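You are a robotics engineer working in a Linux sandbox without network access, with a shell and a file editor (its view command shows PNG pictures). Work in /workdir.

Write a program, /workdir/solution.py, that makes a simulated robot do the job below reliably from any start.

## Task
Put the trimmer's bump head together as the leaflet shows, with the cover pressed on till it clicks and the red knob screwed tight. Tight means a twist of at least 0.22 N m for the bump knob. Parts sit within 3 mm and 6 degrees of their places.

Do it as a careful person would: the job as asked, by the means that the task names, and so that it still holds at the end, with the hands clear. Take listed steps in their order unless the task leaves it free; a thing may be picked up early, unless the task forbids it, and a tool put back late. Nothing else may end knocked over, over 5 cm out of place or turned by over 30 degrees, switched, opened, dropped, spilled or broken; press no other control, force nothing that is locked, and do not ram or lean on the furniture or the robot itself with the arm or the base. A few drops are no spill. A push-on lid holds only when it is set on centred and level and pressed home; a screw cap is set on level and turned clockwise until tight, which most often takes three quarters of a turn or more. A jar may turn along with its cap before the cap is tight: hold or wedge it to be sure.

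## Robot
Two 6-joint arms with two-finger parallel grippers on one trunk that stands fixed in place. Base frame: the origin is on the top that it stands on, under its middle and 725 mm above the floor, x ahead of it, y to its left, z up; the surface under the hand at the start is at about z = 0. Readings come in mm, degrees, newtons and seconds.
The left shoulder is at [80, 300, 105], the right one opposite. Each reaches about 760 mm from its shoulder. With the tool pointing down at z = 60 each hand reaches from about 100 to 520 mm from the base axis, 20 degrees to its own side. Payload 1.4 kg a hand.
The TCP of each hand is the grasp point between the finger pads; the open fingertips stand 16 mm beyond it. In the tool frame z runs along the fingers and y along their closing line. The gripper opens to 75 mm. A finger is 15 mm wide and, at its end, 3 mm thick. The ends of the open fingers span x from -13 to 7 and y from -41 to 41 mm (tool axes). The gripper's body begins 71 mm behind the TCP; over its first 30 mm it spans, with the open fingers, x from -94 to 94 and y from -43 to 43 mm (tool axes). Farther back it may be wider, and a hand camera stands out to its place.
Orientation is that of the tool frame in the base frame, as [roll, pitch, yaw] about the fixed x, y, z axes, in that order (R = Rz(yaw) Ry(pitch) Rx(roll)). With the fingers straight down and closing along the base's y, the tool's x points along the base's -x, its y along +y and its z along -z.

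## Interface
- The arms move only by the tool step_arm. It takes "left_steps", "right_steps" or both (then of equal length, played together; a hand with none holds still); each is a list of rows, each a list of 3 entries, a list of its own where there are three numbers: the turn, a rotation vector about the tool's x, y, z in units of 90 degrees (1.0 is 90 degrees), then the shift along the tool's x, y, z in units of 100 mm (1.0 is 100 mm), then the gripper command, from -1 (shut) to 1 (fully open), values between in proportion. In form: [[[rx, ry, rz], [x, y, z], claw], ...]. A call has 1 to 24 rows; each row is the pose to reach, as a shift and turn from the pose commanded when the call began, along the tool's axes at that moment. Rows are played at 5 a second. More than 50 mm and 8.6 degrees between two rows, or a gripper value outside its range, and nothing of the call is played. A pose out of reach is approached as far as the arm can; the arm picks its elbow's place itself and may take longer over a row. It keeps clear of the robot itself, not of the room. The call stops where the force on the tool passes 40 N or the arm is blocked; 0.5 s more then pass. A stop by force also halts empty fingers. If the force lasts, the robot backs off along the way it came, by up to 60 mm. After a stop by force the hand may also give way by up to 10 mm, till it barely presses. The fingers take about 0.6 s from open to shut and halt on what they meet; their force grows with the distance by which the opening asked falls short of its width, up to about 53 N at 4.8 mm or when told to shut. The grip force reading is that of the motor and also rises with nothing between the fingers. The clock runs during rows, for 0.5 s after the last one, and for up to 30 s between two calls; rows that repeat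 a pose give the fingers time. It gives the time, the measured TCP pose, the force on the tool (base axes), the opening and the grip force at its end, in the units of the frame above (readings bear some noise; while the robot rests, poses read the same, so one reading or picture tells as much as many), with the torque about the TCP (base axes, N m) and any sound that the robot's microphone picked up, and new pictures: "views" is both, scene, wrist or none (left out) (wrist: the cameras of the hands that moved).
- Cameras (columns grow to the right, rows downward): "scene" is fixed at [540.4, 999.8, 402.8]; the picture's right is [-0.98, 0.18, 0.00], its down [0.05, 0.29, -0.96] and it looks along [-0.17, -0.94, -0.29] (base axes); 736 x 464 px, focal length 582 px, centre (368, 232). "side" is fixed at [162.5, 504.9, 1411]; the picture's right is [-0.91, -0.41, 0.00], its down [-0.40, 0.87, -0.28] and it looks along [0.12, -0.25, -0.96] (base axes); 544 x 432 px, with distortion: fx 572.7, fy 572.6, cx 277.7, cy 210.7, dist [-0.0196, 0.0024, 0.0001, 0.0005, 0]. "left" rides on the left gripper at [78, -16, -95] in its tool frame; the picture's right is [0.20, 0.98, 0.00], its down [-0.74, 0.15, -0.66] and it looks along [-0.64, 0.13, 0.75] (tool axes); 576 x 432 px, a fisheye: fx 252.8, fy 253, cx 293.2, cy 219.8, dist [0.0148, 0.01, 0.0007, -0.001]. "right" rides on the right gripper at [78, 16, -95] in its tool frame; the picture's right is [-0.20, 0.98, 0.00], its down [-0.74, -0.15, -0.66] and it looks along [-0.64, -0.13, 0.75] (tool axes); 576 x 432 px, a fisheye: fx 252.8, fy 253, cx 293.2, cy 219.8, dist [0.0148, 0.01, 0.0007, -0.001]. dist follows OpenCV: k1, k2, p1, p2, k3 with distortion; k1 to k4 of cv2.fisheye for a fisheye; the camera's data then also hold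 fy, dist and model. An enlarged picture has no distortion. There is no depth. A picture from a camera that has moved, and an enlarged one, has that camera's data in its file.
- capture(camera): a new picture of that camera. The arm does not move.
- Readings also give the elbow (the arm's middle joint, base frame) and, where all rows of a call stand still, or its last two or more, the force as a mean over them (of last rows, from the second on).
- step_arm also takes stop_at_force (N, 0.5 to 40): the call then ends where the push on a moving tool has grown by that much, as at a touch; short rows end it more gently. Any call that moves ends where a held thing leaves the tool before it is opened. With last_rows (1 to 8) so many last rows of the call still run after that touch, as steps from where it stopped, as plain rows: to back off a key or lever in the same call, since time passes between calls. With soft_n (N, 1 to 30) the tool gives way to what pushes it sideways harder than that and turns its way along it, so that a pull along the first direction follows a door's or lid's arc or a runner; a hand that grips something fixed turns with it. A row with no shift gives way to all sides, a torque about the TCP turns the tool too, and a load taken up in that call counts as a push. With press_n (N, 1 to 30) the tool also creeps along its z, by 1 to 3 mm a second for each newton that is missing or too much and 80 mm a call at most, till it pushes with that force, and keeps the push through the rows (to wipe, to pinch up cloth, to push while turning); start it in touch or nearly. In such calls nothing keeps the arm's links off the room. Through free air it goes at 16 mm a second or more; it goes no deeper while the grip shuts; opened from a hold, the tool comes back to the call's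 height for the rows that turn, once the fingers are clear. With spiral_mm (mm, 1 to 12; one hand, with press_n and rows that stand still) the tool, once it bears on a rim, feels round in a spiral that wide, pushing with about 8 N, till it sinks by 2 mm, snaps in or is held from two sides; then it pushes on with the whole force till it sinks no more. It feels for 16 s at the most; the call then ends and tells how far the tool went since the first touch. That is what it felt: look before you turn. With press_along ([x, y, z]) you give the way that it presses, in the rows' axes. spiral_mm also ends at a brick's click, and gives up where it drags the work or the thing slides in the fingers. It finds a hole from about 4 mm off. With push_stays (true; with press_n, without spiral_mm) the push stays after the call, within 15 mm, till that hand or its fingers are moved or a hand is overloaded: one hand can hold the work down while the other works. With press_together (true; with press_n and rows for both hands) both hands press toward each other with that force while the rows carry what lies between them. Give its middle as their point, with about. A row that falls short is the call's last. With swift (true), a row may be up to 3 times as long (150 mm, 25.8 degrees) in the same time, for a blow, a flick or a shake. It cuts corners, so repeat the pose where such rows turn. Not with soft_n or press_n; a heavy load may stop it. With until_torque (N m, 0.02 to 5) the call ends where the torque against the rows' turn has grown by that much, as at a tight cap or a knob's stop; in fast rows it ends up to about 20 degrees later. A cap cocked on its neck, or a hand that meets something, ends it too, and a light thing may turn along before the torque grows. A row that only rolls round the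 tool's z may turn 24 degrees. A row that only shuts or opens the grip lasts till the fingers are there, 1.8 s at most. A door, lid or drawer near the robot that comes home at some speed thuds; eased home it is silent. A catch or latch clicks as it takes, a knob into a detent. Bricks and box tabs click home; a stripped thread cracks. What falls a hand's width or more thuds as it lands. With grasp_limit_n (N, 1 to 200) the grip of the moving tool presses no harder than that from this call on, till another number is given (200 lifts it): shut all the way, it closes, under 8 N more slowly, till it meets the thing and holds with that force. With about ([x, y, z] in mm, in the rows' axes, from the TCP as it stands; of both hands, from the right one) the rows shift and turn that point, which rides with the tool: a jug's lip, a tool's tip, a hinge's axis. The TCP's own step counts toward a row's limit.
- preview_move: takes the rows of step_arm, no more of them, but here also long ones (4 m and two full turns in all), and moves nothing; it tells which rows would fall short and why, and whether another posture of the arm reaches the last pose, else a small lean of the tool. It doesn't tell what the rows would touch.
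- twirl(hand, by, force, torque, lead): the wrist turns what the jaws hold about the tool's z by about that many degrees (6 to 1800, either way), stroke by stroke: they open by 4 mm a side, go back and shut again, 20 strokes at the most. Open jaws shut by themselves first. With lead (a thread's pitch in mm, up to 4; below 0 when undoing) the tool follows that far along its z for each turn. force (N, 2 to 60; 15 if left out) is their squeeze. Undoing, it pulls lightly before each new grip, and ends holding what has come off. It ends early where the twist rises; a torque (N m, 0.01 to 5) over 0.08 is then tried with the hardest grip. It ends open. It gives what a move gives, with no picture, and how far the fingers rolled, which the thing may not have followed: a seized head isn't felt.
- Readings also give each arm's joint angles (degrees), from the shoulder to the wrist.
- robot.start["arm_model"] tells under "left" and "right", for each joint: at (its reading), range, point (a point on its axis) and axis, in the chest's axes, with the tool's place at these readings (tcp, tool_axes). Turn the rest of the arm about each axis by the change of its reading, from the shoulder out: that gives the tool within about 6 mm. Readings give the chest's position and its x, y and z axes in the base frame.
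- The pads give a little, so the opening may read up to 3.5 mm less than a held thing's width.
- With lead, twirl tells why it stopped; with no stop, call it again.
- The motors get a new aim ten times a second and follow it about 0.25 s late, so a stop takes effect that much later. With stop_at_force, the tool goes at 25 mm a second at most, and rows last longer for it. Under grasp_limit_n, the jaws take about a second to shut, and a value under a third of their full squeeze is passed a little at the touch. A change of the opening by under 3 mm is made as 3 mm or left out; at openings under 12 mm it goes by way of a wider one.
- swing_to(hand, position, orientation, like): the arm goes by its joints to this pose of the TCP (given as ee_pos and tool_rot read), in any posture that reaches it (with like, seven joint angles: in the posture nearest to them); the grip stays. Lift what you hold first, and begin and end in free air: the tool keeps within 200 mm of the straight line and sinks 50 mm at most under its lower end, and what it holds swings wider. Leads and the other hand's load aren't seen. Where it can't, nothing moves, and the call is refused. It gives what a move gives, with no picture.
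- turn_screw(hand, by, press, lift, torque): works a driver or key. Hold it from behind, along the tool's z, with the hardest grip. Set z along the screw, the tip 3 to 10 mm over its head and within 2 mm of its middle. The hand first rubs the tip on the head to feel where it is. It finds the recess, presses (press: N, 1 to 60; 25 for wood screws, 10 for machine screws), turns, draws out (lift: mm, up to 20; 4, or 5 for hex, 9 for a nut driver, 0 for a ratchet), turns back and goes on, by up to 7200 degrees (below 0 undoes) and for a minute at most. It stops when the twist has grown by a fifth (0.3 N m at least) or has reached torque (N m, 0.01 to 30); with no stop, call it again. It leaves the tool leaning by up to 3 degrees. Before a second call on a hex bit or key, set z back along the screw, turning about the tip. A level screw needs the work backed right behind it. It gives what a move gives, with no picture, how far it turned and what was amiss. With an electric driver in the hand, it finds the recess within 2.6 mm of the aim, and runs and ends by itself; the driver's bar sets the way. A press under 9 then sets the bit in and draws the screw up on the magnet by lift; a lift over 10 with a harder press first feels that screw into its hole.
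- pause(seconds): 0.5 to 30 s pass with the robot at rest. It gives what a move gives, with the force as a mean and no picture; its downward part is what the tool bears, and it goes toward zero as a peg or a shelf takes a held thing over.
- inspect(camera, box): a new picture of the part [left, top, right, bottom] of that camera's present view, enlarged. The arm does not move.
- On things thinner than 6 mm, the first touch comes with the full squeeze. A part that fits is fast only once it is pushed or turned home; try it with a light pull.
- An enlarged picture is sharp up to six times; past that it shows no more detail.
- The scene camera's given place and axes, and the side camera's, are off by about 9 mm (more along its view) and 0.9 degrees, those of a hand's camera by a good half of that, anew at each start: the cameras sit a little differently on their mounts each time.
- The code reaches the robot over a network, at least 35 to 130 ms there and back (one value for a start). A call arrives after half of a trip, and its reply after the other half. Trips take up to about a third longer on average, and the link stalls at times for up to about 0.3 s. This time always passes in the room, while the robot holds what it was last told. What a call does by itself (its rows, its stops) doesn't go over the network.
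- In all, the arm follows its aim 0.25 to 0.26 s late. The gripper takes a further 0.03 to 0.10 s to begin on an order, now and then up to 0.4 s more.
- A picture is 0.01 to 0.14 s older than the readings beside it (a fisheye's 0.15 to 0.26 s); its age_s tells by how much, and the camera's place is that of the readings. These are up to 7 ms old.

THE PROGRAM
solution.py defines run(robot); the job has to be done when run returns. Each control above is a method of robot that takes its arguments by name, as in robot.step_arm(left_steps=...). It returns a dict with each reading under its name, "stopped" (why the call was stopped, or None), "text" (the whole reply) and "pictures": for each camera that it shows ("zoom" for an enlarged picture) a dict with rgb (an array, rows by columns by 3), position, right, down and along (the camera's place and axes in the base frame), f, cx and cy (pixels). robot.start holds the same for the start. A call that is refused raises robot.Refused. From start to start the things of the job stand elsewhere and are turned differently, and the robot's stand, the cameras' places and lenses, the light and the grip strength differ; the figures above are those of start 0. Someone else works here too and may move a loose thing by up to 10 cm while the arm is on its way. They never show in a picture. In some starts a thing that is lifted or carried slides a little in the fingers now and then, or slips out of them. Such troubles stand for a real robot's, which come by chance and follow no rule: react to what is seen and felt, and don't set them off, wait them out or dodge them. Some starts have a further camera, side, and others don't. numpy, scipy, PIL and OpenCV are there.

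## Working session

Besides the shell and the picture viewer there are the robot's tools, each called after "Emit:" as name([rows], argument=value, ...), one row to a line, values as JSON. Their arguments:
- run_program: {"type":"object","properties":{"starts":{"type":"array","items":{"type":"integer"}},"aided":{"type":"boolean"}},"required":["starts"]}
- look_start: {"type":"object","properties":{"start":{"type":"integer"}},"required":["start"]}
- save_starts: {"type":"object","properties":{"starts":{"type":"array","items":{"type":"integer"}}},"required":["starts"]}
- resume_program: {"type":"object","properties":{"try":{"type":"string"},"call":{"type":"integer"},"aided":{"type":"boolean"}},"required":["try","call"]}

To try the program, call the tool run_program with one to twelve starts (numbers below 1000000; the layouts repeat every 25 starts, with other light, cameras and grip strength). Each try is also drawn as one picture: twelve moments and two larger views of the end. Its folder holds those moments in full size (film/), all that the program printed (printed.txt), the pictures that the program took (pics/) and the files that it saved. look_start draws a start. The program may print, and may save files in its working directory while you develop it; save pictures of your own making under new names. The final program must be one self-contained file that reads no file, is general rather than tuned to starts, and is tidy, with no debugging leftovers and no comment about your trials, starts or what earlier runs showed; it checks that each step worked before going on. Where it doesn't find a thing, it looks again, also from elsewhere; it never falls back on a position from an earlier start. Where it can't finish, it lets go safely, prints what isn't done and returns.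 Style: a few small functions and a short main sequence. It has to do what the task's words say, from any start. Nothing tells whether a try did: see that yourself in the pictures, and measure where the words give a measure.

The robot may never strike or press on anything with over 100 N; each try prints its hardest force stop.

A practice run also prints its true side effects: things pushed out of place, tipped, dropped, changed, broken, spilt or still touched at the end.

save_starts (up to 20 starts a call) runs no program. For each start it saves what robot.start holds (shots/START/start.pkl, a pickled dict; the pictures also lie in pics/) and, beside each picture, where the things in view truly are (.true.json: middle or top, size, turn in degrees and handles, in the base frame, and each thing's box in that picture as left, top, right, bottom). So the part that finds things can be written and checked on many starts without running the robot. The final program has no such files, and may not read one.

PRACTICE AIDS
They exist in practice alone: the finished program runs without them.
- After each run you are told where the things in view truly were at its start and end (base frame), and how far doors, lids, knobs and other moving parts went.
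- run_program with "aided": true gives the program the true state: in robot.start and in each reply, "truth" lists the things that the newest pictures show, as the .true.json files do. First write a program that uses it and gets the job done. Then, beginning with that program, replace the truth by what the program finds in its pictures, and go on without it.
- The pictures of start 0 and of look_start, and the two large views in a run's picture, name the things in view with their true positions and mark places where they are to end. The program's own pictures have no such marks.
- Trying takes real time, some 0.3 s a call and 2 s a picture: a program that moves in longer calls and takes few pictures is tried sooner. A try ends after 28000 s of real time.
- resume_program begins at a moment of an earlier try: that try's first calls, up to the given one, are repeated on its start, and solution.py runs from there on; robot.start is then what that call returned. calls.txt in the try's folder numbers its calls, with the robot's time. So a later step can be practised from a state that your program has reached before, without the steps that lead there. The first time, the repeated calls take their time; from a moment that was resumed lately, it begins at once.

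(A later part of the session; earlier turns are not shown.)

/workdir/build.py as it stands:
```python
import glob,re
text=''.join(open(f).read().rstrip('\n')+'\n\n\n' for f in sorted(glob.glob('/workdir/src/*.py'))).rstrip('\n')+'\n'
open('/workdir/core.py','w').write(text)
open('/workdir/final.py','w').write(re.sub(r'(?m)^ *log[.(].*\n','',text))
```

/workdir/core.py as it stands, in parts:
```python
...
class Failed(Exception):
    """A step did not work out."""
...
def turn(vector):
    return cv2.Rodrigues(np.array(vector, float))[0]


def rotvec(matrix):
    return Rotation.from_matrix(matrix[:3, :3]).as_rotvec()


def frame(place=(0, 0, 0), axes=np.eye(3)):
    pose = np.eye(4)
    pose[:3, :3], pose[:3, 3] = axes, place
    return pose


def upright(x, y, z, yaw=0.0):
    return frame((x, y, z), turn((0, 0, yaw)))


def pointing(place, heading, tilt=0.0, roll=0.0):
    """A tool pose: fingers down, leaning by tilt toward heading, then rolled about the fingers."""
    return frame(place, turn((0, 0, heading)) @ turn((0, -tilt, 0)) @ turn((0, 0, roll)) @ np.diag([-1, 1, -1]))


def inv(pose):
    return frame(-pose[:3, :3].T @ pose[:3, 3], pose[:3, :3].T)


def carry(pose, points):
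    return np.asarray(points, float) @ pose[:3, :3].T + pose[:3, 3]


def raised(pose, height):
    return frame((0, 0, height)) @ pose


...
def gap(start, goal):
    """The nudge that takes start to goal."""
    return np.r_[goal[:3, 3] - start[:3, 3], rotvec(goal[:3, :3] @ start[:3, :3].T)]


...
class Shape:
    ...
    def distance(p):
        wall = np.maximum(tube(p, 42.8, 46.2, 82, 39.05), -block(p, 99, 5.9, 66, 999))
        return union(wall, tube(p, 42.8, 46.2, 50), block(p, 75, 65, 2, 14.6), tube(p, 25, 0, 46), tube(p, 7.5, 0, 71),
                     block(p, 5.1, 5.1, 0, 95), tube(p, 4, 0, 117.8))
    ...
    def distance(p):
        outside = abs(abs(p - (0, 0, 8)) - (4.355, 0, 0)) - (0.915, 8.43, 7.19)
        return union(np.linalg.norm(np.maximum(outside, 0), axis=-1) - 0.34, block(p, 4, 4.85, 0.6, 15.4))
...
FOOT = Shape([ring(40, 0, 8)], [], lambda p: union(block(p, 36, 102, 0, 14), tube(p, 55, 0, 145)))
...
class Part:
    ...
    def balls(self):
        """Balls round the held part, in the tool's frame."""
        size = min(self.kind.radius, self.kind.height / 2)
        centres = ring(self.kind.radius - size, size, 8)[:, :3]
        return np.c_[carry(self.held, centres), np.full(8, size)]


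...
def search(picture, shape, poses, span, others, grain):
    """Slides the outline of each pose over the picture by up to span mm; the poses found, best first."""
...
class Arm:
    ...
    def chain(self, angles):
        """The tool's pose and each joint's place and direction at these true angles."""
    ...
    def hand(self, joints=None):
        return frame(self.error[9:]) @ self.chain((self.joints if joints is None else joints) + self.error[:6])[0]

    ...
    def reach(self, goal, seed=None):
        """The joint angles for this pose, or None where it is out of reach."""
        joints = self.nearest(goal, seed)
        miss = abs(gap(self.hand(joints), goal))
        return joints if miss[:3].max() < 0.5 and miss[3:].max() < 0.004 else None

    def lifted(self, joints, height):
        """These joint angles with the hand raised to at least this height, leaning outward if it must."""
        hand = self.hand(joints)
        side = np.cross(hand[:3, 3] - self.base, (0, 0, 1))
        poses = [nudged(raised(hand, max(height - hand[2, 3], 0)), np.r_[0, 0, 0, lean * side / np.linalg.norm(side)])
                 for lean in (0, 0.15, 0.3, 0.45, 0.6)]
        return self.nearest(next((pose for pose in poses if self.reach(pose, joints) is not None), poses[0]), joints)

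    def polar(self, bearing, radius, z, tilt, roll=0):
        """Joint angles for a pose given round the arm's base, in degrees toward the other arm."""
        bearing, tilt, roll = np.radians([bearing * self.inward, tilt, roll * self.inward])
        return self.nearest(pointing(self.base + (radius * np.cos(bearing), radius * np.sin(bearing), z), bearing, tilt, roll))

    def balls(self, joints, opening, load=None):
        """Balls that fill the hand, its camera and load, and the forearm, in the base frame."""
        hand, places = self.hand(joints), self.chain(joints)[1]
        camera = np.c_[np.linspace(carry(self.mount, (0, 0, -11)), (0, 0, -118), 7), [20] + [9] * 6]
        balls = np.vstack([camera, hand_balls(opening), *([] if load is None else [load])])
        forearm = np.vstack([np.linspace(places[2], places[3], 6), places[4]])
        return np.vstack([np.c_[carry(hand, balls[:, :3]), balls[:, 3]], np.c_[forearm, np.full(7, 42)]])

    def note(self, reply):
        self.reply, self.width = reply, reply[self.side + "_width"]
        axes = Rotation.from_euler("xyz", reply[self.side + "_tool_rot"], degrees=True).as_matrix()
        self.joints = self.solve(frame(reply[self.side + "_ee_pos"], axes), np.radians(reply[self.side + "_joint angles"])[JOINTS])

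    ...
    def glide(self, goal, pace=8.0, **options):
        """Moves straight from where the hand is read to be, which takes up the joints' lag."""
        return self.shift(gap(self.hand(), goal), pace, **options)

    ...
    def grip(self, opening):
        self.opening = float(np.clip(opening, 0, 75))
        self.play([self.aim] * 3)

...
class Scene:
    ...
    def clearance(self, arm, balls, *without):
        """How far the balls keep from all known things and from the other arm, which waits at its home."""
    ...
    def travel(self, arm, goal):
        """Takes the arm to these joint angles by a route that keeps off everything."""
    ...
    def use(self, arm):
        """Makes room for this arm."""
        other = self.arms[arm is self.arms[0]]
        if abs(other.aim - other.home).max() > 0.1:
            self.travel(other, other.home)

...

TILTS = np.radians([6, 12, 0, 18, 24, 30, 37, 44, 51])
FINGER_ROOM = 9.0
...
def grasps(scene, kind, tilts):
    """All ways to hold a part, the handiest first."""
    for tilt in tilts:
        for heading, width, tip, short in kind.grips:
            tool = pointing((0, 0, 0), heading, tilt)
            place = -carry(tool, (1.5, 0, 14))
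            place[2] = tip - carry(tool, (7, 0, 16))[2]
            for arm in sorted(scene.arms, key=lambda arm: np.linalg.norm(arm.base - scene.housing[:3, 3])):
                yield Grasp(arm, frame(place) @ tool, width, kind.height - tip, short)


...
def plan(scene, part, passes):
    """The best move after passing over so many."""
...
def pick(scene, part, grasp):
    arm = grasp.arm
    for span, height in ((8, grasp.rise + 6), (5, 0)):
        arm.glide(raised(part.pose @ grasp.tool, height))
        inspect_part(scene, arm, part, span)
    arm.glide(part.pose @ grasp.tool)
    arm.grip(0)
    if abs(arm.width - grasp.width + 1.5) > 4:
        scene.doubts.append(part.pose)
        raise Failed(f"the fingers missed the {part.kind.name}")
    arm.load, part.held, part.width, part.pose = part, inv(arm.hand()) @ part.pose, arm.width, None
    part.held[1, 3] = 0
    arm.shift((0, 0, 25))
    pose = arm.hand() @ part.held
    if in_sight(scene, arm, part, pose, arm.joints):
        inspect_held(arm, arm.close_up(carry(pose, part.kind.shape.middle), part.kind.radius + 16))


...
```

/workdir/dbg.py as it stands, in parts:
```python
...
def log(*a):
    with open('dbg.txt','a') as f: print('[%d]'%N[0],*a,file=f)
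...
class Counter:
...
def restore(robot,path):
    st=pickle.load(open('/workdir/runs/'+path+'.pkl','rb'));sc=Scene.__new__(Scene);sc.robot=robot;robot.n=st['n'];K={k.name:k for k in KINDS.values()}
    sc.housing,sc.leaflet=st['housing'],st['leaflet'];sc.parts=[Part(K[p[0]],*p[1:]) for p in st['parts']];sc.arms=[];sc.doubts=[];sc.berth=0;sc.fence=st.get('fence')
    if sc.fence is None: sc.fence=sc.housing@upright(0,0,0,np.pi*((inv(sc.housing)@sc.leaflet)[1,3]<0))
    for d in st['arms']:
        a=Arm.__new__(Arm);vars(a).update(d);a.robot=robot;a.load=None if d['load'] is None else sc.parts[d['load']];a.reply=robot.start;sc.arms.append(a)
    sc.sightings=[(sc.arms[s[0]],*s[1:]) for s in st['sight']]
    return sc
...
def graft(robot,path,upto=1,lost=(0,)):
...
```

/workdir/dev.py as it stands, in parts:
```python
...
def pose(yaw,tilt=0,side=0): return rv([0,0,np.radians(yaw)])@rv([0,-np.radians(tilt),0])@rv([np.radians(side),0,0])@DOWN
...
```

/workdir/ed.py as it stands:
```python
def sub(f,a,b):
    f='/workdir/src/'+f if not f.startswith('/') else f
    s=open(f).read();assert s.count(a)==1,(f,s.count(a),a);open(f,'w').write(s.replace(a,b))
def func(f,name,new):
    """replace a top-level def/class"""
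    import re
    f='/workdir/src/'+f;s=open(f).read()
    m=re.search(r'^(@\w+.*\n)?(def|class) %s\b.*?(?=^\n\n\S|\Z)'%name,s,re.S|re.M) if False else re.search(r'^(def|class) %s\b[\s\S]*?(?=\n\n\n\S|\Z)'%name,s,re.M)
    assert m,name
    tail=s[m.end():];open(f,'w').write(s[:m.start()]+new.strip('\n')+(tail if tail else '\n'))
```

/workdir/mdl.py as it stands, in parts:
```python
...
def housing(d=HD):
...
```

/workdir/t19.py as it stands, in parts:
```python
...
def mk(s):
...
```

```bash
cd /workdir && cat runs/056_start204/dbg.txt | cut -c1-700
```

```text
[0] saved install0 65 real 85
[0] play left {} None [] at [368.1  87.1 156.1] F [0.5, -1.1, 1.1] [-0.01, 0.04, 0.0] w 0.0 t 103.6
[1] fit housing 0.49/0.58 [340.8  56.9  -1.1] moved [-0.5 -0.4 -1.1] [ 0.3 -0.2 -0.1] even 0.58
[1] seated eyelet 0.10 [-0.   0.2  4.8] [-0.5  0.  -0.2] 7 7 10 10 7 7 6 8 8
[2] play left {} None [] at [313.4  32.1 152.4] F [1.0, 0.0, -0.1] [-0.02, 0.0, 0.03] w 0.0 t 112.6
[3] fit housing 0.55/0.79 [340.9  55.5   0.5] moved [-0.4 -1.9  0.5] [-0.5  0.2 -0.4] even 0.56
[3] seated eyelet 0.10 [ 0.1 -0.1  0.6] [0.3 0.2 0. ] 10 10 9 9 7 7 6 6 6
[4] play left {} None [] at [315.7 256.7 246.9] F [1.1, -1.0, 0.4] [-0.01, 0.02, -0.02] w 0.0 t 117.8
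[5] fit eyelet 0.58/1.00 [135.3 245.6   2. ] moved [-4.7  3.6  2. ] [  0.5   0.1 -97.5] even 0.61
[5] play left {} None [] at [208.4 424.2 217.7] F [-0.2, -1.0, -0.5] [0.07, 0.0, 0.0] w 0.0 t 126.2
[5] play right {} None [] at [134.7 237.2  65.7] F [0.5, 2.2, 0.7] [-0.06, -0.03, -0.04] w 36.0 t 137.7
[6] fit eyelet 0.42/1.00 [130.7 243.2   6.8] moved [-4.6 -2.4  6.8] [ 0.   0.2 -0.4] even 0.43
[6] play right {} None [] at [130.4 233.1  70.9] F [2.1, 7.5, 0.4] [-0.13, 0.01, -0.03] w 36.0 t 140.8
[7] fit eyelet 0.41/1.00 [128.4 243.    7.7] moved [-2.3 -0.2  0.9] [-0.   0.  -0.5] even 0.42
[7] move eyelet right 18 51.0 False [220. 120.   0.]
[7] t: 143.3
left_ee_pos: [208.1, 423.6, 218.0]
left_tool_rot: [179.5, 20.2, -143.7]
left_contact_force: [-0.7, 0.2, -0.3]
left_ft_torque: [0.01, -0.02, -0.03]
left_width: 0.0
left_gripper_force: 42.0
left_joint angles: [-39.7, -21.5, 0.0, 99.9, 81.4, 89.3, -3.3]
left_elbow: [1.1, 251.0, 351.1]
right_ee_pos: [131.7, 226.7, 60.6]
right_tool_rot: [178.8, 50.0, -99.3]
right_contact_force: [0.1, 0.0, 2.1]
right_ft_torque: [-0.05, 0.03, 0.02]
right_width: 36.0
right_gripper_force: 0.1
right_joint angles: [82.1, 27.2, 0.0, 97.8, 5.1, 89.8, 0.9]
right_elbow: [79.0, -161.0, 340.0]
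right hand out of reach, approached as far as the arm can: row 3 (row 3: the arm would meet the robot's body; short by 6.0 mm and 0.0 degrees)
right joints allow a turn about the tool's z of: [120.0, -20.0]
chest position: [0.1, 0.1, 105.0]
chest axes: [[1.0, 0.0, 0.0], [0.0, 1.0, 0.0], [0.0, 0.0, 1.0]]
[7] play right {} None [('right hand out of reach, approached as far as the arm can', "row 3 (row 3: the arm would meet the robot's body; short by 6.0 mm and 0.0 degrees)")] at [126.6 234.2  64.8] F [0.1, 0.0, 2.1] [-0.05, 0.03, 0.02] w 36.0 t 143.3
[8] fit eyelet 0.45/1.00 [128.7 242.7   6.7] moved [ 0.3 -0.3 -1. ] [ 0.1  0.  -0.1] even 0.47
[8] t: 144.8
left_ee_pos: [208.1, 423.6, 218.0]
left_tool_rot: [179.5, 20.2, -143.7]
left_contact_force: [-0.5, -0.2, -0.8]
left_ft_torque: [0.04, 0.01, 0.04]
left_width: 0.0
left_gripper_force: 41.6
left_joint angles: [-39.7, -21.5, 0.0, 99.9, 81.4, 89.3, -3.3]
left_elbow: [1.1, 251.0, 351.1]
right_ee_pos: [131.7, 226.6, 57.3]
right_tool_rot: [178.8, 49.8, -99.3]
right_contact_force: [0.1, -1.1, 0.4]
right_ft_torque: [0.03, 0.01, 0.07]
right_width: 36.0
right_gripper_force: 0.0
right_joint angles: [82.1, 27.5, 0.0, 98.0, 4.7, 89.8, 0.9]
right_elbow: [78.8, -159.0, 339.0]
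right hand out of reach, approached as far as the arm can: row 1 (row 1: the arm would meet the robot's body; short by 5.0 mm and 0.0 degrees)
right joints allow a turn about the tool's z of: [120.0, -10.0]
chest position: [0.1, 0.1, 105.0]
chest axes: [[1.0, 0.0, 0.0], [0.0, 1.0, 0.0], [0.0, 0.0, 1.0]]
[8] play right {} None [('right hand out of reach, approached as far as the arm can', "row 1 (row 1: the arm would meet the robot's body; short by 5.0 mm and 0.0 degrees)")] at [126.6 234.1  61.5] F [0.1, -1.1, 0.4] [0.03, 0.01, 0.07] w 36.0 t 144.8
[9] fit eyelet 0.47/1.00 [128.8 242.8   6.3] moved [ 0.1  0.1 -0.4] [0.1 0.  0. ] even 0.50
[9] t: 146.3
left_ee_pos: [208.1, 423.6, 218.0]
left_tool_rot: [179.5, 20.2, -143.7]
left_contact_force: [-0.6, -0.8, 0.8]
left_ft_torque: [0.04, 0.01, 0.0]
left_width: 0.0
left_gripper_force: 41.4
left_joint angles: [-39.7, -21.5, 0.0, 99.9, 81.4, 89.3, -3.3]
left_elbow: [1.1, 251.0, 351.1]
right_ee_pos: [131.7, 226.5, 57.3]
right_tool_rot: [178.8, 49.8, -99.2]
right_contact_force: [0.7, 0.6, 1.2]
right_ft_torque: [-0.04, 0.02, 0.04]
right_width: 36.0
right_gripper_force: 0.2
right_joint angles: [82.1, 27.5, 0.0, 98.0, 4.7, 89.8, 0.9]
right_elbow: [79.1, -160.1, 339.0]
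right hand out of reach, approached as far as the arm can: row 1 (row 1: the arm would meet the robot's body; short by 8.0 mm and 0.0 degrees)
right joints allow a turn about the tool's z of: [120.0, -10.0]
chest position: [0.1, 0.1, 105.0]
chest axes: [[1.0, 0.0, 0.0], [0.0, 1.0, 0.0], [0.0, 0.0, 1.0]]
[9] play right {} None [('right hand out of reach, approached as far as the arm can', "row 1 (row 1: the arm would meet the robot's body; short by 8.0 mm and 0.0 degrees)")] at [126.6 234.   61.5] F [0.7, 0.6, 1.2] [-0.04, 0.02, 0.04] w 36.0 t 146.3
[9] play right {} None [] at [126.3 234.3  61.3] F [0.1, 0.3, 0.9] [0.01, 0.01, 0.02] w 0.0 t 147.6
[9] FAILED the fingers missed the eyelet
```

```bash
cd /workdir && cat t38.py; cat > solution.py <<'E'
import sys; sys.path.insert(0,'/workdir')
import dbg, core
from core import *
def run(robot):
    core.log=dbg.log
    sc=dbg.restore(dbg.Counter(robot),'055_start204/install0_65')
    for a in sc.arms:
        a.note(robot.start);a.aim=a.joints.copy();a.opening=0.
    sc.arms[1].aim=sc.arms[1].home.copy()
    part=sc.parts[0];part.pose=upright(133,243,0,np.radians(82))
    first=True
    for a in sc.arms:
        sc.use(a)
        for head in (82,-8,-98,172):
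            for tilt in (-37,-30,-20,-10,0,15,30,44,51):
                out=[]
                for lean in (-30,-15,0,15,30):
                    tool=pointing((133,243,0),np.radians(head),np.radians(tilt))@frame(axes=turn((np.radians(lean),0,0)))
                    tool[:3,3]+=(0,0,8)-tool[:3,:3]@(1.5,0,14)
                    j=a.reach(tool);h=a.reach(raised(tool,60))
                    if j is None or h is None: out.append('    .    ');continue
                    b=a.balls(j,36);c=sc.clearance(a,b,part);t=(b[:,2]-b[:,3]).min()
                    back=inv(a.chain(a.aim)[0]);mv=[back@a.chain(q)[0] for q in (a.lifted(h,200),h,j)]
                    rows=[[list(rotvec(m)/(np.pi/2)),list(m[:3,3]/100),0] for m in mv]
                    r=robot.preview_move(**{a.side+'_steps':rows})
                    txt=r['text'] if isinstance(r,dict) else str(r)
                    if first or (len(out)==2 and tilt in(0,51)): dbg.log(txt, list(r))
                    first=False
                    out.append('%s%4d/%3d'%('B' if 'body' in txt else 'X' if 'short' in txt and 'row' in txt.split('short')[0][-80:] else ' ',c,t))
                if any('/' in o for o in out): print(a.side,head,tilt,'|'.join(out))
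E
```

```text
from t19 import *
import collections
seed=int(sys.argv[1]);rng=np.random.default_rng(seed);near=float(sys.argv[2]);N=int(sys.argv[3])
cnt=collections.Counter();fails=[]
for it in range(N):
    s=rng.integers(25);sc=mk(s);i=rng.choice([0,0,2,3,4,5]);p=sc.parts[i]
    for k,q in enumerate(sc.parts[:i]):
        q.pose=sc.housing@upright((39.9,-39.9)[k] if k<2 else 0,0,q.kind.seat);q.home=True
    while True:
        xy=sc.housing[:2,3]+rng.uniform(-330,330,2);pt=np.r_[xy,0]
        q=carry(inv(sc.housing),pt);d=np.hypot(max(abs(q[0])-75,0),max(abs(q[1])-65,0))-p.kind.radius
        o=min([np.linalg.norm(xy-r.pose[:2,3])-r.kind.radius-p.kind.radius for r in sc.parts if r is not p and not r.home]+[99])
        l=carry(inv(sc.leaflet),pt) if sc.leaflet is not None else (0,-999);l=max(abs(l[0])-210,-96-l[1])-p.kind.radius
        b=min(np.linalg.norm(xy-a.base[:2]) for a in sc.arms)
        if 0<d<near and o>19 and l>24 and 140<b<540 and np.hypot(*xy)>120 and xy[0]>0 and np.hypot(*q[:2])<330: break
    p.pose=upright(*xy,0,rng.uniform(-3.14,3.14));yaw=np.degrees(yaw_of(inv(sc.housing)@p.pose));start=p.pose.copy()
    try:
        for k in range(3):
            m=plan(sc,p,0);b0=sc.berth if k==0 else b0;p.pose=m.goal
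            if m.final: break
        cnt[p.kind.name[:3],'ok' if b0>=0 else 'tight']+=1
    except Failed:
        cnt[p.kind.name[:3],'FAIL']+=1;fails.append((s,i,start));print(s,p.kind.name,k,'in housing',q[:2].round(),round(yaw),'board %.0f other %.0f leaflet %.0f base %.0f'%(d,o,l,b),flush=True)
print(sorted(cnt.items()));pickle.dump(fails,open('tmp/fails%d.pkl'%seed,'wb'))
```

Emit:
resume_program(try="054_start204", call=70)

```text
start 204: the program ran to its end; ended at 120 s after 121 calls; force stops 0; side effects: none; picture: runs/057_start204/film.png
truly, at the start (base frame, mm): line eyelet middle [209.0, 181.0, 8.0], turned 78.0 degrees; line eyelet middle [363.0, -116.0, 8.0], turned 130.0 degrees; coil spring middle [395.0, 144.0, 12.0], turned -50.0 degrees; line spool middle [412.0, -34.0, 24.0], turned -21.0 degrees; spool cover middle [256.0, -146.0, 11.0], turned -16.0 degrees; bump knob middle [142.0, 84.0, 13.0], turned 108.0 degrees; flower pot middle [311.0, -481.0, 37.0], turned -135.0 degrees; flower pot middle [198.0, -552.0, 60.0], turned -135.0 degrees; leaflet middle [593.0, -131.0, 133.0], turned -138.0 degrees
truly, at the end (base frame, mm): line eyelet middle [132.0, 241.0, 8.0], turned 82.0 degrees; line eyelet middle [363.0, -116.0, 8.0], turned 130.0 degrees; coil spring middle [395.0, 144.0, 12.0], turned -50.0 degrees; line spool middle [412.0, -34.0, 24.0], turned -21.0 degrees; spool cover middle [256.0, -146.0, 11.0], turned -16.0 degrees; bump knob middle [142.0, 84.0, 13.0], turned 108.0 degrees; flower pot middle [198.0, -552.0, 60.0], turned -135.0 degrees; flower pot middle [311.0, -481.0, 37.0], turned -135.0 degrees
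    
left 82 -10     .    |   -7/  0|  -26/  4|  -49/  0|    .    
left 82 0     .    |B  -7/  0|  -26/  5|B -49/  0|    .    
left -8 -37     .    |   26/ -1|   24/  2|   14/ -1|    4/ -6
left -8 -30    16/ -5|   26/ -1|   16/  3|B  -1/ -1|B -13/ -5
left -8 -20    25/ -5|   26/  0|    0/  3|B -12/  0|B -20/ -5
left -8 -10    26/ -4|   20/  0|B  -9/  4|B -22/  0|B -29/ -4
left -8 0    22/ -3|   12/  0|B -10/  5|B -35/  0|B -43/ -3
left -8 15    11/ -4|B  -9/  0|B -22/  5|B -37/  0|B -50/ -4
left -8 30     .    |B -24/  0|B -44/  4|B -45/  0|B -51/ -4
left -98 -37 B -27/ -6|B -14/ -1|B  -2/  2|    2/ -1|    .    
left -98 -30 B -30/ -5|B -16/ -1|B  -4/  3|    8/ -1|    .    
left -98 -20 B -36/ -5|B -21/  0|B -12/  3|   12/  0|   17/ -5
left -98 -10 B -47/ -4|B -31/  0|B  -9/  4|   14/  0|   17/ -4
left -98 0 B -43/ -3|B -25/  0|B  -9/  5|   13/  0|   17/ -3
left -98 15 B -52/ -4|B -43/  0|B -21/  5|B   2/  0|    .    
left -98 30     .    |  -50/  0|  -24/  4|    .    |    .    
left 172 -37     .    |    .    |    .    |  -41/ -1|  -21/ -6
left 172 -30     .    |    .    |    .    |  -41/ -1|  -21/ -5
left 172 -20     .    |    .    |    .    |    .    |  -21/ -5
right 82 30 B  17/ -4|B   3/  0|  -17/  4|  -41/  0|  -56/ -4
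right 82 44 B  -4/ -3|B   0/  0|B   1/  3|  -18/  0|  -36/ -3
right 82 51 B -17/ -3|B -15/  0|B   7/  1|  -11/ -3|  -35/-13
right -8 -37    23/ -6|    .    |    .    |    .    |    .    
right -8 -30    24/ -5|    .    |    .    |    .    |    .    
right -8 -20    25/ -5|    .    |    .    |    .    |    .    
right -8 -10    20/ -4|    .    |    .    |    .    |    .    
right -8 0    17/ -3|    .    |    .    |    .    |    .    
right -8 15    11/ -4|    .    |    .    |    .    |    .    
right -8 30    -2/ -4|    .    |    .    |    .    |    .    
right -8 44   -25/ -3|    .    |    .    |    .    |    .    
right -8 51   -36/ -3|    .    |    .    |    .    |    .    
right 172 -37     .    |    .    |    .    |    .    |  -63/ -6
right 172 -30     .    |    .    |    .    |    .    |  -54/ -5
right 172 -20     .    |    .    |    .    |    .    |  -40/ -5
right 172 -10     .    |    .    |    .    |    .    |  -23/ -4
right 172 0     .    |    .    |    .    |    .    |  -13/ -3
right 172 15     .    |    .    |    .    |    .    |    0/ -4
right 172 30     .    |    .    |    .    |    .    |   13/ -4
right 172 44     .    |    .    |    .    |    .    |   18/ -3
right 172 51     .    |    .    |    .    |    .    |   20/-13
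```

```bash
cd /workdir && cat runs/057_start204/dbg.txt | cut -c1-600 | head -60; cat t19.py
```

```text
[0] left hand would fall short: row 1, 2 (row 1: the arm would meet the robot's body; short by 122.0 mm and 105.0 degrees; another posture of the arm reaches the last pose) ['stopped', 'text', 'left hand would fall short', 'pictures']
[0] left hand would fall short: row 2, 3 (row 2: joint 4 at its end (1 is at the shoulder); short by 119.0 mm and 280.0 degrees; no clear posture reaches the last pose from here; it does with the tool turned by [6.0, 29.0, 0.0] degrees about the base axes) ['stopped', 'text', 'left hand would fall short', 'pictures']
[0] left hand would fall short: row 3 (row 3: the arm would meet the robot's body; short by 24.0 mm and 0.0 degrees; no clear posture reaches the last pose from here; it does with the tool turned by [13.0, 8.0, 0.0] degrees about the base axes) ['stopped', 'text', 'left hand would fall short', 'pictures']
[0] left hand would fall short: row 2, 3 (row 2: the arm would meet the robot's body; short by 23.0 mm and 6.0 degrees; no clear posture reaches the last pose from here; it does with the tool turned by [3.0, 15.0, 0.0] degrees about the base axes) ['stopped', 'text', 'left hand would fall short', 'pictures']
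[0] right hand would fall short: row 3 (row 3: the arm would meet the robot's body; short by 58.0 mm and 0.0 degrees; no clear posture reaches the last pose from here) ['stopped', 'text', 'right hand would fall short', 'pictures']
import json,glob,pickle,sys,time,numpy as np,core
from core import *
from dbg import KINDS
H=pickle.load(open('tmp/housings.pkl','rb'))
class R: pass
def mk(s):
    r=R();r.start=pickle.load(open(f'shots/{s}/start.pkl','rb'));sc=Scene(r)
    T={}
    for f in glob.glob(f'shots/{s}/pics/*.true.json'):
        for t in json.load(open(f))['things']: T[(t['name'],tuple(t['centre']))]=t
    sc.housing=upright(H[s][0],H[s][1],0,H[s][2])
    sc.parts=[]
    for n,k in KINDS.items():
        for t in T.values():
            if t['name']==n: sc.parts.append(Part(k,upright(*t['centre'][:2],0,np.radians(t['yaw']))))
    for t in T.values():
        if t['name']=='leaflet': sc.leaflet=upright(*t['centre'][:2],0,np.radians(t['yaw']))
    if sc.leaflet is not None: sc.fence=sc.housing@upright(0,0,0,np.pi*((inv(sc.housing)@sc.leaflet)[1,3]<0))
    for a in sc.arms: a.joints=a.polar(*HOME);a.aim=a.joints.copy()
    return sc
if __name__=='__main__':
  for s in map(int,sys.argv[1:]):
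    sc=mk(s);out=[];t0=time.time()
    for p in sc.parts:
        for k in range(3):
            try: m=plan(sc,p,0)
            except Failed as e: out.append('FAIL '+str(e));break
            g=m.grasp;tl=np.degrees(np.arccos(min(1,-g.tool[2,2])))
            d='%s%s t%d w%d o%d/%d'%(p.kind.name[:3],g.arm.side[0].upper(),round(tl),g.width,np.degrees(off_bearing(g.arm,m.start@g.tool)),np.degrees(off_bearing(g.arm,m.goal@g.tool)))
            d+=' b%d'%sc.berth if sc.berth<14 else ''
            if not m.final: d+=' ->(%d,%d)'%tuple(m.goal[:2,3])
            if m.final and p.kind is KNOB: d+=' sw%d'%np.degrees(np.ptp(swing(sc,p,g.arm,m.goal,inv(g.tool))))
            out.append(d);p.pose=m.goal
            if m.final: p.home=True;break
    print(s,'%.0fs'%(time.time()-t0),' | '.join(out),flush=True)
```

```bash
cd /workdir && cat > solution.py <<'E'
import sys; sys.path.insert(0,'/workdir')
import dbg, core, re
from core import *
def run(robot):
    core.log=dbg.log
    sc=dbg.restore(dbg.Counter(robot),'055_start204/install0_65')
    for a in sc.arms:
        a.note(robot.start);a.aim=a.joints.copy();a.opening=0.
    sc.arms[1].aim=sc.arms[1].home.copy()
    part=sc.parts[0];part.pose=upright(133,243,0,np.radians(82))
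    loose=sc.parts
    def probe(a,x,y,head,tilt):
        tool=pointing((x,y,0),np.radians(head),np.radians(tilt))
        tool[:3,3]+=(0,0,8)-tool[:3,:3]@(1.5,0,14)
        j=a.reach(tool);h=a.reach(raised(tool,60))
        if j is None or h is None: return '     .     '
        b=a.balls(j,36);c=sc.clearance(a,b,*loose)
        way=[a.aim,a.lifted(h,200),h,j]
        path=[q for p,r in zip(way,way[1:]) for q in np.linspace(p,r,6)[1:]]
        back=inv(a.chain(a.aim)[0]);mv=[back@a.chain(q)[0] for q in path]
        rows=[[list(rotvec(m)/(np.pi/2)),list(m[:3,3]/100),0] for m in mv]
        txt=robot.preview_move(**{a.side+'_steps':rows})['text']
        if 'fall short' not in txt: return 'ok      %3d'%c
        m=re.search(r'row (\d+): (.*?); short by ([\d.]+)',txt)
        dbg.log(a.side,x,y,head,tilt,txt)
        return '%s%2s%5s%3d'%('B' if 'body' in m[2] else 'X',m[1],m[3][:-2]+'mm',c)
    a=sc.arms[0];sc.use(a);sc.travel(a,a.polar(30,220,220,10))
    print('left, bearing -48.6; radii 60..120')
    for head in (-8,-48,-98):
        for tilt in (-37,-30,-20,-10,0,12):
            print(head,tilt,'|'.join(probe(a,80+r*.66,300-r*.75,head,tilt) for r in (70,80,90,100,115,130)))
    a=sc.arms[1];sc.use(a);sc.travel(a,a.polar(70,300,220,20))
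    for tilt in (51,37,20):
        print('right tilt',tilt,'x 90..210')
        for y in (243,213,183,153,100,40):
            print(y,'|'.join(probe(a,x,y,82,tilt) for x in (73,103,133,163,193)))
E
```

```text
(no output)
```

Emit:
resume_program(try="054_start204", call=70)

```text
start 204: the program ran to its end; ended at 128 s after 193 calls; force stops 0; side effects: none; picture: runs/058_start204/film.png
truly, at the start (base frame, mm): line eyelet middle [209.0, 181.0, 8.0], turned 78.0 degrees; line eyelet middle [363.0, -116.0, 8.0], turned 130.0 degrees; coil spring middle [395.0, 144.0, 12.0], turned -50.0 degrees; line spool middle [412.0, -34.0, 24.0], turned -21.0 degrees; spool cover middle [256.0, -146.0, 11.0], turned -16.0 degrees; bump knob middle [142.0, 84.0, 13.0], turned 108.0 degrees; flower pot middle [311.0, -481.0, 37.0], turned -135.0 degrees; flower pot middle [198.0, -552.0, 60.0], turned -135.0 degrees; leaflet middle [593.0, -131.0, 133.0], turned -138.0 degrees
truly, at the end (base frame, mm): line eyelet middle [132.0, 241.0, 8.0], turned 82.0 degrees; line eyelet middle [363.0, -116.0, 8.0], turned 130.0 degrees; coil spring middle [395.0, 144.0, 12.0], turned -50.0 degrees; line spool middle [412.0, -34.0, 24.0], turned -21.0 degrees; spool cover middle [256.0, -146.0, 11.0], turned -16.0 degrees; bump knob middle [142.0, 84.0, 13.0], turned 108.0 degrees
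ok       27
-8 -20 B15 11mm -6|ok        3|ok       12|ok       22|ok       36|ok       34
-8 -10 B14 10mm-14|B15  3mm -6|ok        2|ok       10|ok       24|ok       38
-8 0 B13  4mm-12|B15 13mm -7|B15  8mm -1|ok        5|ok       16|ok       29
-8 12 B10 14mm-26|B12  7mm-16|B14  4mm -7|B15 14mm  2|ok       14|ok       24
-48 -37 B15  8mm 11|ok       18|ok        9|ok        0|ok      -13|     .     
-48 -30 B11  7mm -6|B14  5mm  3|ok       13|ok       11|ok       -1|ok       -1
-48 -20 B10 12mm-13|B11 10mm-13|B13 10mm-11|B14  4mm -1|ok       13|ok       25
-48 -10 B10 27mm-22|B10 16mm-22|B10  7mm-22|B11  3mm-22|B13  9mm-11|B15  3mm  3
-48 0 B 8  5mm-35|B 9 13mm-35|B 9  3mm-35|B10 16mm-35|B11 15mm-33|B12 13mm-18
-48 12 B 8 13mm-47|B 9 26mm-56|B 9 20mm-56|B 9 12mm-56|B 9  6mm-56|B10 23mm-41
-98 -37 B14 13mm -3|ok        0|ok        4|ok        9|ok       16|ok       22
-98 -30 B13  6mm -8|B15 10mm -3|ok        6|ok       10|ok       20|ok       23
-98 -20 B13  8mm-13|B15  7mm-11|ok       -2|ok        6|ok       19|ok       28
-98 -10 B13  9mm-15|ok      -10|ok       -4|ok        3|ok       14|ok       27
-98 0 B11  4mm-16|B13 13mm -6|ok        1|ok        6|ok       15|ok       25
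-98 12 B10  7mm-28|B11  6mm-18|B12  5mm -8|ok        0|ok       15|ok       29
right tilt 51 x 90..210
243 X 5 33mm-19|B11  6mm -8|ok        7|ok       22|ok       36
213 B11 14mm-20|ok       -8|ok        7|ok       22|ok       37
183 B12  9mm-25|ok       -2|ok       13|ok       29|ok       35
153 B10 24mm-41|B13 10mm-13|ok       15|ok       36|ok       32
100 B12  3mm-42|ok      -15|ok       13|ok       28|ok       21
40 B15  9mm-47|ok      -17|ok       12|ok       42|ok       25
right tilt 37 x 90..210
243 X 5 48mm-25|X 5 12mm-24|ok       -9|ok       13|ok       39
213 X 5 42mm-17|X 5  9mm -8|ok       10|ok       29|ok       40
183 X 5 11mm-18|ok        2|ok       13|ok       29|ok       39
153 B12  9mm-38|ok      -10|ok       18|ok       38|ok       43
100 B15  5mm-31|ok       -6|ok       21|ok       37|ok       27
40 ok      -44|ok      -15|ok       14|ok       40|ok       21
right tilt 20 x 90..210
243      .     |     .     |     .     |     .     |     .     
213 X 5 38mm-33|X 5  6mm-29|ok      -10|     .     |     .     
183 X 5 34mm-12|X 6 22mm -1|ok       11|ok       31|ok       44
153 X 5  8mm-24|ok        0|ok       25|ok       34|ok       44
100 ok      -38|ok       -9|ok       19|ok       44|ok       34
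40 ok      -43|ok      -13|ok       16|ok       33|ok       16
```

```bash
cd /workdir && cp core.py tmp/core_before.py && python3 - <<'E'
from ed import *
sub('g_plan.py','TILTS = np.radians([6, 12, 0, 18, 24, 30, 37, 44, 51])','TILTS = np.radians([6, 12, 0, 18, 24, 30, -15, -30, 37, 44, 51, -37])')
sub('g_plan.py','place[2] = tip - carry(tool, (7, 0, 16))[2]','place[2] = tip - carry(tool, [(7, 0, 16), (-4.5, 0, 16)])[:, 2].min()')
sub('h_hand.py','''    arm.glide(part.pose @ grasp.tool)
    arm.grip(0)
''','''    if not arm.glide(part.pose @ grasp.tool) and np.linalg.norm(gap(arm.hand(), part.pose @ grasp.tool)[:3]) > 6:
        raise Failed(f"the hand can't get down to the {part.kind.name}")
    arm.grip(0)
''')
E
python3 build.py; nproc
cat > t42.py <<'E'
import sys
from t19 import *
import collections
seed=int(sys.argv[1]);rng=np.random.default_rng(seed);N=int(sys.argv[2]);bmax=float(sys.argv[3])
if len(sys.argv)>4: core.TILTS=np.radians([6, 12, 0, 18, 24, 30, 37, 44, 51])
cnt=collections.Counter();it=0
while it<N:
    s=rng.integers(25);sc=mk(s);i=rng.choice([0,1,2,3,4,5]);
    if len(sc.parts)<6: continue
    p=sc.parts[i]
    for k,q in enumerate(sc.parts[:i]):
        q.pose=sc.housing@upright((39.9,-39.9)[k] if k<2 else 0,0,q.kind.seat);q.home=True
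    for _ in range(30):
        a=rng.uniform(0,6.283);xy=p.pose[:2,3]+rng.uniform(50,100)*np.array([np.cos(a),np.sin(a)]);pt=np.r_[xy,0]
        q=carry(inv(sc.housing),pt);d=np.hypot(max(abs(q[0])-75,0),max(abs(q[1])-65,0))-p.kind.radius
        o=min([np.linalg.norm(xy-r.pose[:2,3])-r.kind.radius-p.kind.radius for r in sc.parts if r is not p and not r.home]+[99])
        l=carry(inv(sc.leaflet),pt) if sc.leaflet is not None else (0,-999);l=max(abs(l[0])-210,-96-l[1])-p.kind.radius
        b=min(np.linalg.norm(xy-a.base[:2]) for a in sc.arms)
        f=min(FOOT.distance(np.r_[xy-a.base[:2],5]) for a in sc.arms)-p.kind.radius
        m=np.hypot(*xy)-62-p.kind.radius
        if d>8 and o>8 and l>8 and f>4 and m>4 and b<bmax: break
    else: continue
    it+=1
    p.pose=upright(*xy,0,rng.uniform(-3.14,3.14));tl=None
    try:
        for k in range(3):
            mv=plan(sc,p,0);b0=sc.berth if k==0 else b0;p.pose=mv.goal
            if tl is None: tl=round(np.degrees(np.arctan2(-mv.grasp.tool[2,0],-mv.grasp.tool[2,2])))
            if mv.final: break
        cnt['neg' if tl<0 else 'steep' if tl>30 else 'ok' if b0>=0 else 'tight']+=1
    except Failed:
        cnt['FAIL']+=1;print(s,p.kind.name,k,xy.round(),'board %.0f other %.0f leaflet %.0f base %.0f foot %.0f mast %.0f'%(d,o,l,b,f,m),flush=True)
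print(sorted(cnt.items()))
E
export OMP_NUM_THREADS=1 OPENBLAS_NUM_THREADS=1
(timeout 550 python3 t42.py 1 50 150 > tmp/a1.txt 2>&1 &) ; (timeout 550 python3 t42.py 1 50 150 old > tmp/a2.txt 2>&1 &); timeout 550 python3 t42.py 2 200 999 > tmp/a3.txt 2>&1; sleep 5; tail -n 40 tmp/a1.txt tmp/a2.txt tmp/a3.txt
```

```text
2
==> tmp/a1.txt <==
[('neg', 2), ('ok', 48)]

==> tmp/a2.txt <==
[('ok', 48), ('steep', 2)]

==> tmp/a3.txt <==
[('neg', 2), ('ok', 196), ('steep', 2)]
```

```bash
cd /workdir && cat > solution.py <<'E'
import sys; sys.path.insert(0,'/workdir')
import dbg
def run(robot):
    dbg.graft(robot,'055_start204/install0_65',upto=1)
E
```

```text
(no output)
```

Emit:
resume_program(try="054_start204", call=70)

```text
start 204: the program ran to its end; ended at 222 s after 67 calls; force stops 0; side effects: none; picture: runs/059_start204/film.png
truly, at the start (base frame, mm): line eyelet middle [209.0, 181.0, 8.0], turned 78.0 degrees; line eyelet middle [363.0, -116.0, 8.0], turned 130.0 degrees; coil spring middle [395.0, 144.0, 12.0], turned -50.0 degrees; line spool middle [412.0, -34.0, 24.0], turned -21.0 degrees; spool cover middle [256.0, -146.0, 11.0], turned -16.0 degrees; bump knob middle [142.0, 84.0, 13.0], turned 108.0 degrees; flower pot middle [311.0, -481.0, 37.0], turned -135.0 degrees; flower pot middle [198.0, -552.0, 60.0], turned -135.0 degrees; leaflet middle [593.0, -131.0, 133.0], turned -138.0 degrees
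truly, at the end (base frame, mm): line eyelet middle [368.0, 85.0, 74.0], turned 45.0 degrees; line eyelet middle [363.0, -116.0, 8.0], turned 130.0 degrees; coil spring middle [395.0, 144.0, 12.0], turned -50.0 degrees; line spool middle [412.0, -34.0, 24.0], turned -21.0 degrees; spool cover middle [256.0, -146.0, 11.0], turned -16.0 degrees; bump knob middle [139.0, 87.0, 13.0], turned 108.0 degrees; flower pot middle [198.0, -552.0, 60.0], turned -135.0 degrees; flower pot middle [311.0, -481.0, 37.0], turned -135.0 degrees
assembled
```

```bash
cd /workdir && cut -c1-200 runs/059_start204/dbg.txt | sed -n 5,75p
```

```text
[2] play left {} None [] at [313.4  31.9 153.3] F [3.0, -3.8, 1.7] [0.06, 0.01, 0.0] w 0.0 t 112.4
[3] fit housing 0.53/0.79 [340.9  54.8   0.5] moved [-0.4 -2.6  0.5] [-0.6  0.2 -0.5] even 0.55
[3] seated eyelet 0.11 [ 0.1 -0.1  0.6] [ 0.2  0.4 -0.1] 11 11 7 7 6 6 5 5 5
[4] play left {} None [] at [315.9 255.5 247. ] F [-0.1, -0.4, 0.5] [0.01, -0.01, -0.05] w 0.0 t 118.4
[5] fit eyelet 0.60/1.00 [135.7 245.8   1.9] moved [-4.3  3.8  1.9] [  0.5   0.2 -97.2] even 0.64
[5] play left {} None [] at [144.6 247.   68. ] F [0.0, -1.0, 1.4] [0.02, -0.03, -0.01] w 30.0 t 127.2
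[6] fit eyelet 0.51/1.00 [127.3 243.1   0.4] moved [-8.3 -2.7  0.4] [ 0.2  0.1 -0.8] even 0.51
[6] move eyelet left 12 30.0 False [250. 150.   0.]
[6] play left {} None [] at [135.6 243.7  37.3] F [2.6, -0.1, 0.1] [0.03, 0.08, 0.04] w 30.0 t 129.8
[7] fit eyelet 0.36/1.00 [126.9 243.4  -0.3] moved [-0.4  0.3 -0.8] [ 0.   0.  -0.5] even 0.40
[7] play left {} None [] at [134.9 239.4  21.3] F [-0.8, 0.4, 0.7] [0.02, 0.03, -0.06] w 30.0 t 131.7
[8] fit eyelet 0.52/1.00 [127.  242.    3.9] moved [ 0.1 -1.5  4.2] [-0.   0.3  0.4] even 0.59
[8] play left {} None [] at [134.9 240.5  22.7] F [1.4, -1.3, -0.8] [-0.05, -0.05, -0.04] w 30.0 t 133.4
[8] play left {} None [] at [134.5 240.6  23.2] F [-1.6, -0.1, -1.6] [-0.01, -0.01, 0.0] w 10.6 t 134.8
[8] play left {} None [] at [132.5 241.8  47.4] F [-1.2, 0.2, -1.1] [-0.03, -0.03, -0.02] w 10.6 t 136.3
[9] fit eyelet 0.52/0.72 [124.8 242.8  28.1] moved [-0.2 -0.  -0. ] [ 0.1  0.8 -0.5] even 0.51
[9] held across 0.1 deeper -0.0
[9] play left {} None [] at [246.3 145.2  45.1] F [-0.4, -0.1, 0.9] [0.03, 0.01, 0.04] w 10.6 t 144.7
[9] play left {} None [] at [244.9 143.3  24.6] F [0.8, 0.8, -0.1] [-0.01, 0.01, 0.0] w 10.6 t 146.1
[9] play left {} None [] at [245.  143.8  23.4] F [-0.1, 0.7, 3.8] [-0.26, 0.33, 0.01] w 10.6 t 147.3
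[9] play left {} None [] at [245.1 144.   23.5] F [0.8, -0.9, 1.4] [-0.01, 0.11, 0.07] w 10.6 t 148.3
[9] play left {} None [] at [245.2 143.9  22.7] F [0.2, -1.2, 0.8] [0.05, -0.04, 0.04] w 16.6 t 149.6
[9] play left {} None [] at [245.2 146.6  45.9] F [-0.7, -0.3, -1.3] [-0.01, -0.04, 0.02] w 16.6 t 151.2
[9] play left {} None [] at [248.  151.5  65.7] F [-1.8, 0.2, 0.0] [0.07, 0.03, 0.01] w 35.6 t 155.1
[10] fit eyelet 0.49/1.00 [248.4 149.9   2.2] moved [-1.2 -0.1  2.2] [ 0.   0.1 -0.2] even 0.50
[10] move eyelet left 18 6.0 True [369.5  85.6  66. ]
[10] play left {} None [] at [248.6 150.2  42.9] F [-1.2, 0.1, 0.5] [0.01, 0.02, -0.02] w 35.6 t 158.1
[11] fit eyelet 0.55/1.00 [247.6 150.    1.5] moved [-0.8  0.  -0.6] [0.  0.1 0.6] even 0.55
[11] play left {} None [] at [249.1 149.7  26.9] F [-0.7, -0.6, 1.1] [0.04, 0.03, 0.0] w 35.6 t 160.1
[12] fit eyelet 0.58/1.00 [247.2 150.6   1.7] moved [-0.4  0.6  0.1] [-0.   0.  -0.2] even 0.60
[12] play left {} None [] at [246.9 149.8  25.9] F [2.8, -0.9, 1.1] [-0.02, 0.02, -0.04] w 35.6 t 161.8
[12] play left {} None [] at [246.9 149.9  25.9] F [-0.7, 0.8, -0.5] [-0.01, 0.02, 0.0] w 17.0 t 163.1
[12] play left {} None [] at [244.3 150.7  49.7] F [0.0, 0.3, -0.7] [-0.02, -0.03, 0.0] w 17.0 t 164.7
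[13] fit eyelet 0.53/0.75 [244.2 150.5  24.8] moved [ 0.3 -0.4 -0.7] [-0.1  0.2 -0.4] even 0.50
[13] held across 0.2 deeper 0.8
[13] saved hover 104 real 110
[13] play left {} None [] at [370.5  86.2 118.3] F [-1.4, 0.8, -1.3] [-0.02, -0.01, 0.01] w 17.0 t 170.8
[14] fit eyelet 0.48/0.79 [371.1  87.   92.3] moved [ 0.8  1.3 -1.8] [ 0.3  0.1 -0.4] even 0.51
[14] held across 0.0 deeper 2.3
[14] fit housing 0.52/0.61 [339.   55.5  -0.7] moved [-2.3 -1.8 -0.7] [ 0.2 -0.1 -0.2] even 0.56
[14] play left {} None [] at [367.   83.4 109.3] F [4.0, -2.1, 1.6] [0.03, 0.11, -0.06] w 17.0 t 172.6
[15] fit eyelet 0.44/0.78 [367.4  84.1  83.8] moved [ 0.7  0.9 -1.3] [ 0.2 -0.2  0.2] even 0.47
[15] held across 0.1 deeper 1.7
[15] fit housing 0.51/0.65 [339.2  55.2  -0.7] moved [-2.1 -2.2 -0.7] [ 0.3 -0.1 -0.1] even 0.54
[15] play left {} None [] at [366.9  83.8 112.4] F [2.4, -0.6, -0.1] [-0.02, 0.05, -0.01] w 17.0 t 174.4
[15] play left {} None [] at [368.6  87.2 107.1] F [3.4, -1.3, 4.3] [0.08, 0.07, -0.02] w 17.0 t 177.8
[16] fit eyelet 0.51/0.78 [369.7  87.8  81.3] moved [ 0.7  1.  -1.5] [ 0.1 -0.   0.1] even 0.53
[16] held across 0.0 deeper 1.9
[16] fit housing 0.51/0.63 [339.2  55.3  -1. ] moved [-2.  -2.1 -1. ] [ 0.2 -0.1 -0.2] even 0.55
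[16] rim [43.6  1.4 83.6] lag [ 0.7 -1.  -3.9]
[16] play left {} None [] at [367.4  85.8 106.9] F [1.7, -0.3, 4.8] [0.1, 0.08, -0.01] w 17.0 t 182.0
[16] play left {} None [] at [367.3  84.4 106.9] F [1.6, -0.1, 5.5] [0.06, 0.1, -0.06] w 17.0 t 187.0
[17] fit eyelet 0.49/0.75 [368.1  84.2  81.8] moved [ 0.5  0.5 -0.8] [ 0.  -0.2  0.1] even 0.48
[17] held across 0.1 deeper 1.0
[17] fit housing 0.49/0.60 [339.4  55.5  -1.2] moved [-1.9 -1.9 -1.2] [ 0.3 -0.2 -0.1] even 0.56
[17] try 0 [0.5 0.  1.6] [-1.2 -0.1  0.4] 0.0 lag [ 0.9 -1.1 -6.4]
[17] play left {} None [] at [365.9  84.1 106.8] F [1.4, -0.1, 5.3] [0.02, 0.05, -0.04] w 17.0 t 191.1
[17] play left {} None [] at [366.2  83.8 106.9] F [2.3, -0.4, 5.4] [0.02, 0.13, -0.06] w 17.0 t 196.2
[18] fit eyelet 0.51/0.75 [367.1  83.7  81.6] moved [ 0.5  0.7 -1. ] [-0. -0. -0.] even 0.51
[18] held across 0.0 deeper 1.3
[18] fit housing 0.50/0.59 [339.4  55.6  -1.2] moved [-1.9 -1.8 -1.2] [ 0.3 -0.2 -0.2] even 0.55
[18] try 1 [-0.8  0.4  1.6] [-1.3  0.1  0.1] 0.0 lag [ 1.9 -1.  -6.6]
[18] play left {} None [] at [367.   82.2 101.8] F [2.4, -1.2, 2.6] [0.01, 0.07, -0.03] w 17.0 t 200.4
[18] play left {} None [] at [367.6  82.7  97.3] F [2.8, -1.3, 0.9] [0.03, 0.12, -0.01] w 17.0 t 205.4
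[19] fit eyelet 0.47/0.65 [367.9  82.8  72. ] moved [ 0.4  0.6 -1. ] [-0.3 -0.1  0.3] even 0.47
[19] held across 0.1 deeper 1.3
[19] fit housing 0.49/0.58 [339.7  55.8  -0.7] moved [-1.6 -1.6 -0.7] [ 0.4 -0.2 -0.1] even 0.54
[19] try 2 [-1.1 -0.7 -8.6] [-0.3  0.5  0.4] 0.1 lag [ 1.5 -0.1  3. ]
[19] play left {} None [] at [367.6  82.7  97.3] F [2.2, -0.3, 0.3] [-0.04, 0.07, -0.01] w 17.0 t 207.2
[19] play left {} None [] at [367.5  82.8  97.1] F [2.6, 0.0, 0.6] [0.04, 0.04, 0.08] w 17.0 t 208.2
[19] play left {} None [] at [368.8  81.9  97.3] F [1.7, -1.1, 0.8] [0.03, 0.0, 0.0] w 23.0 t 209.5
```

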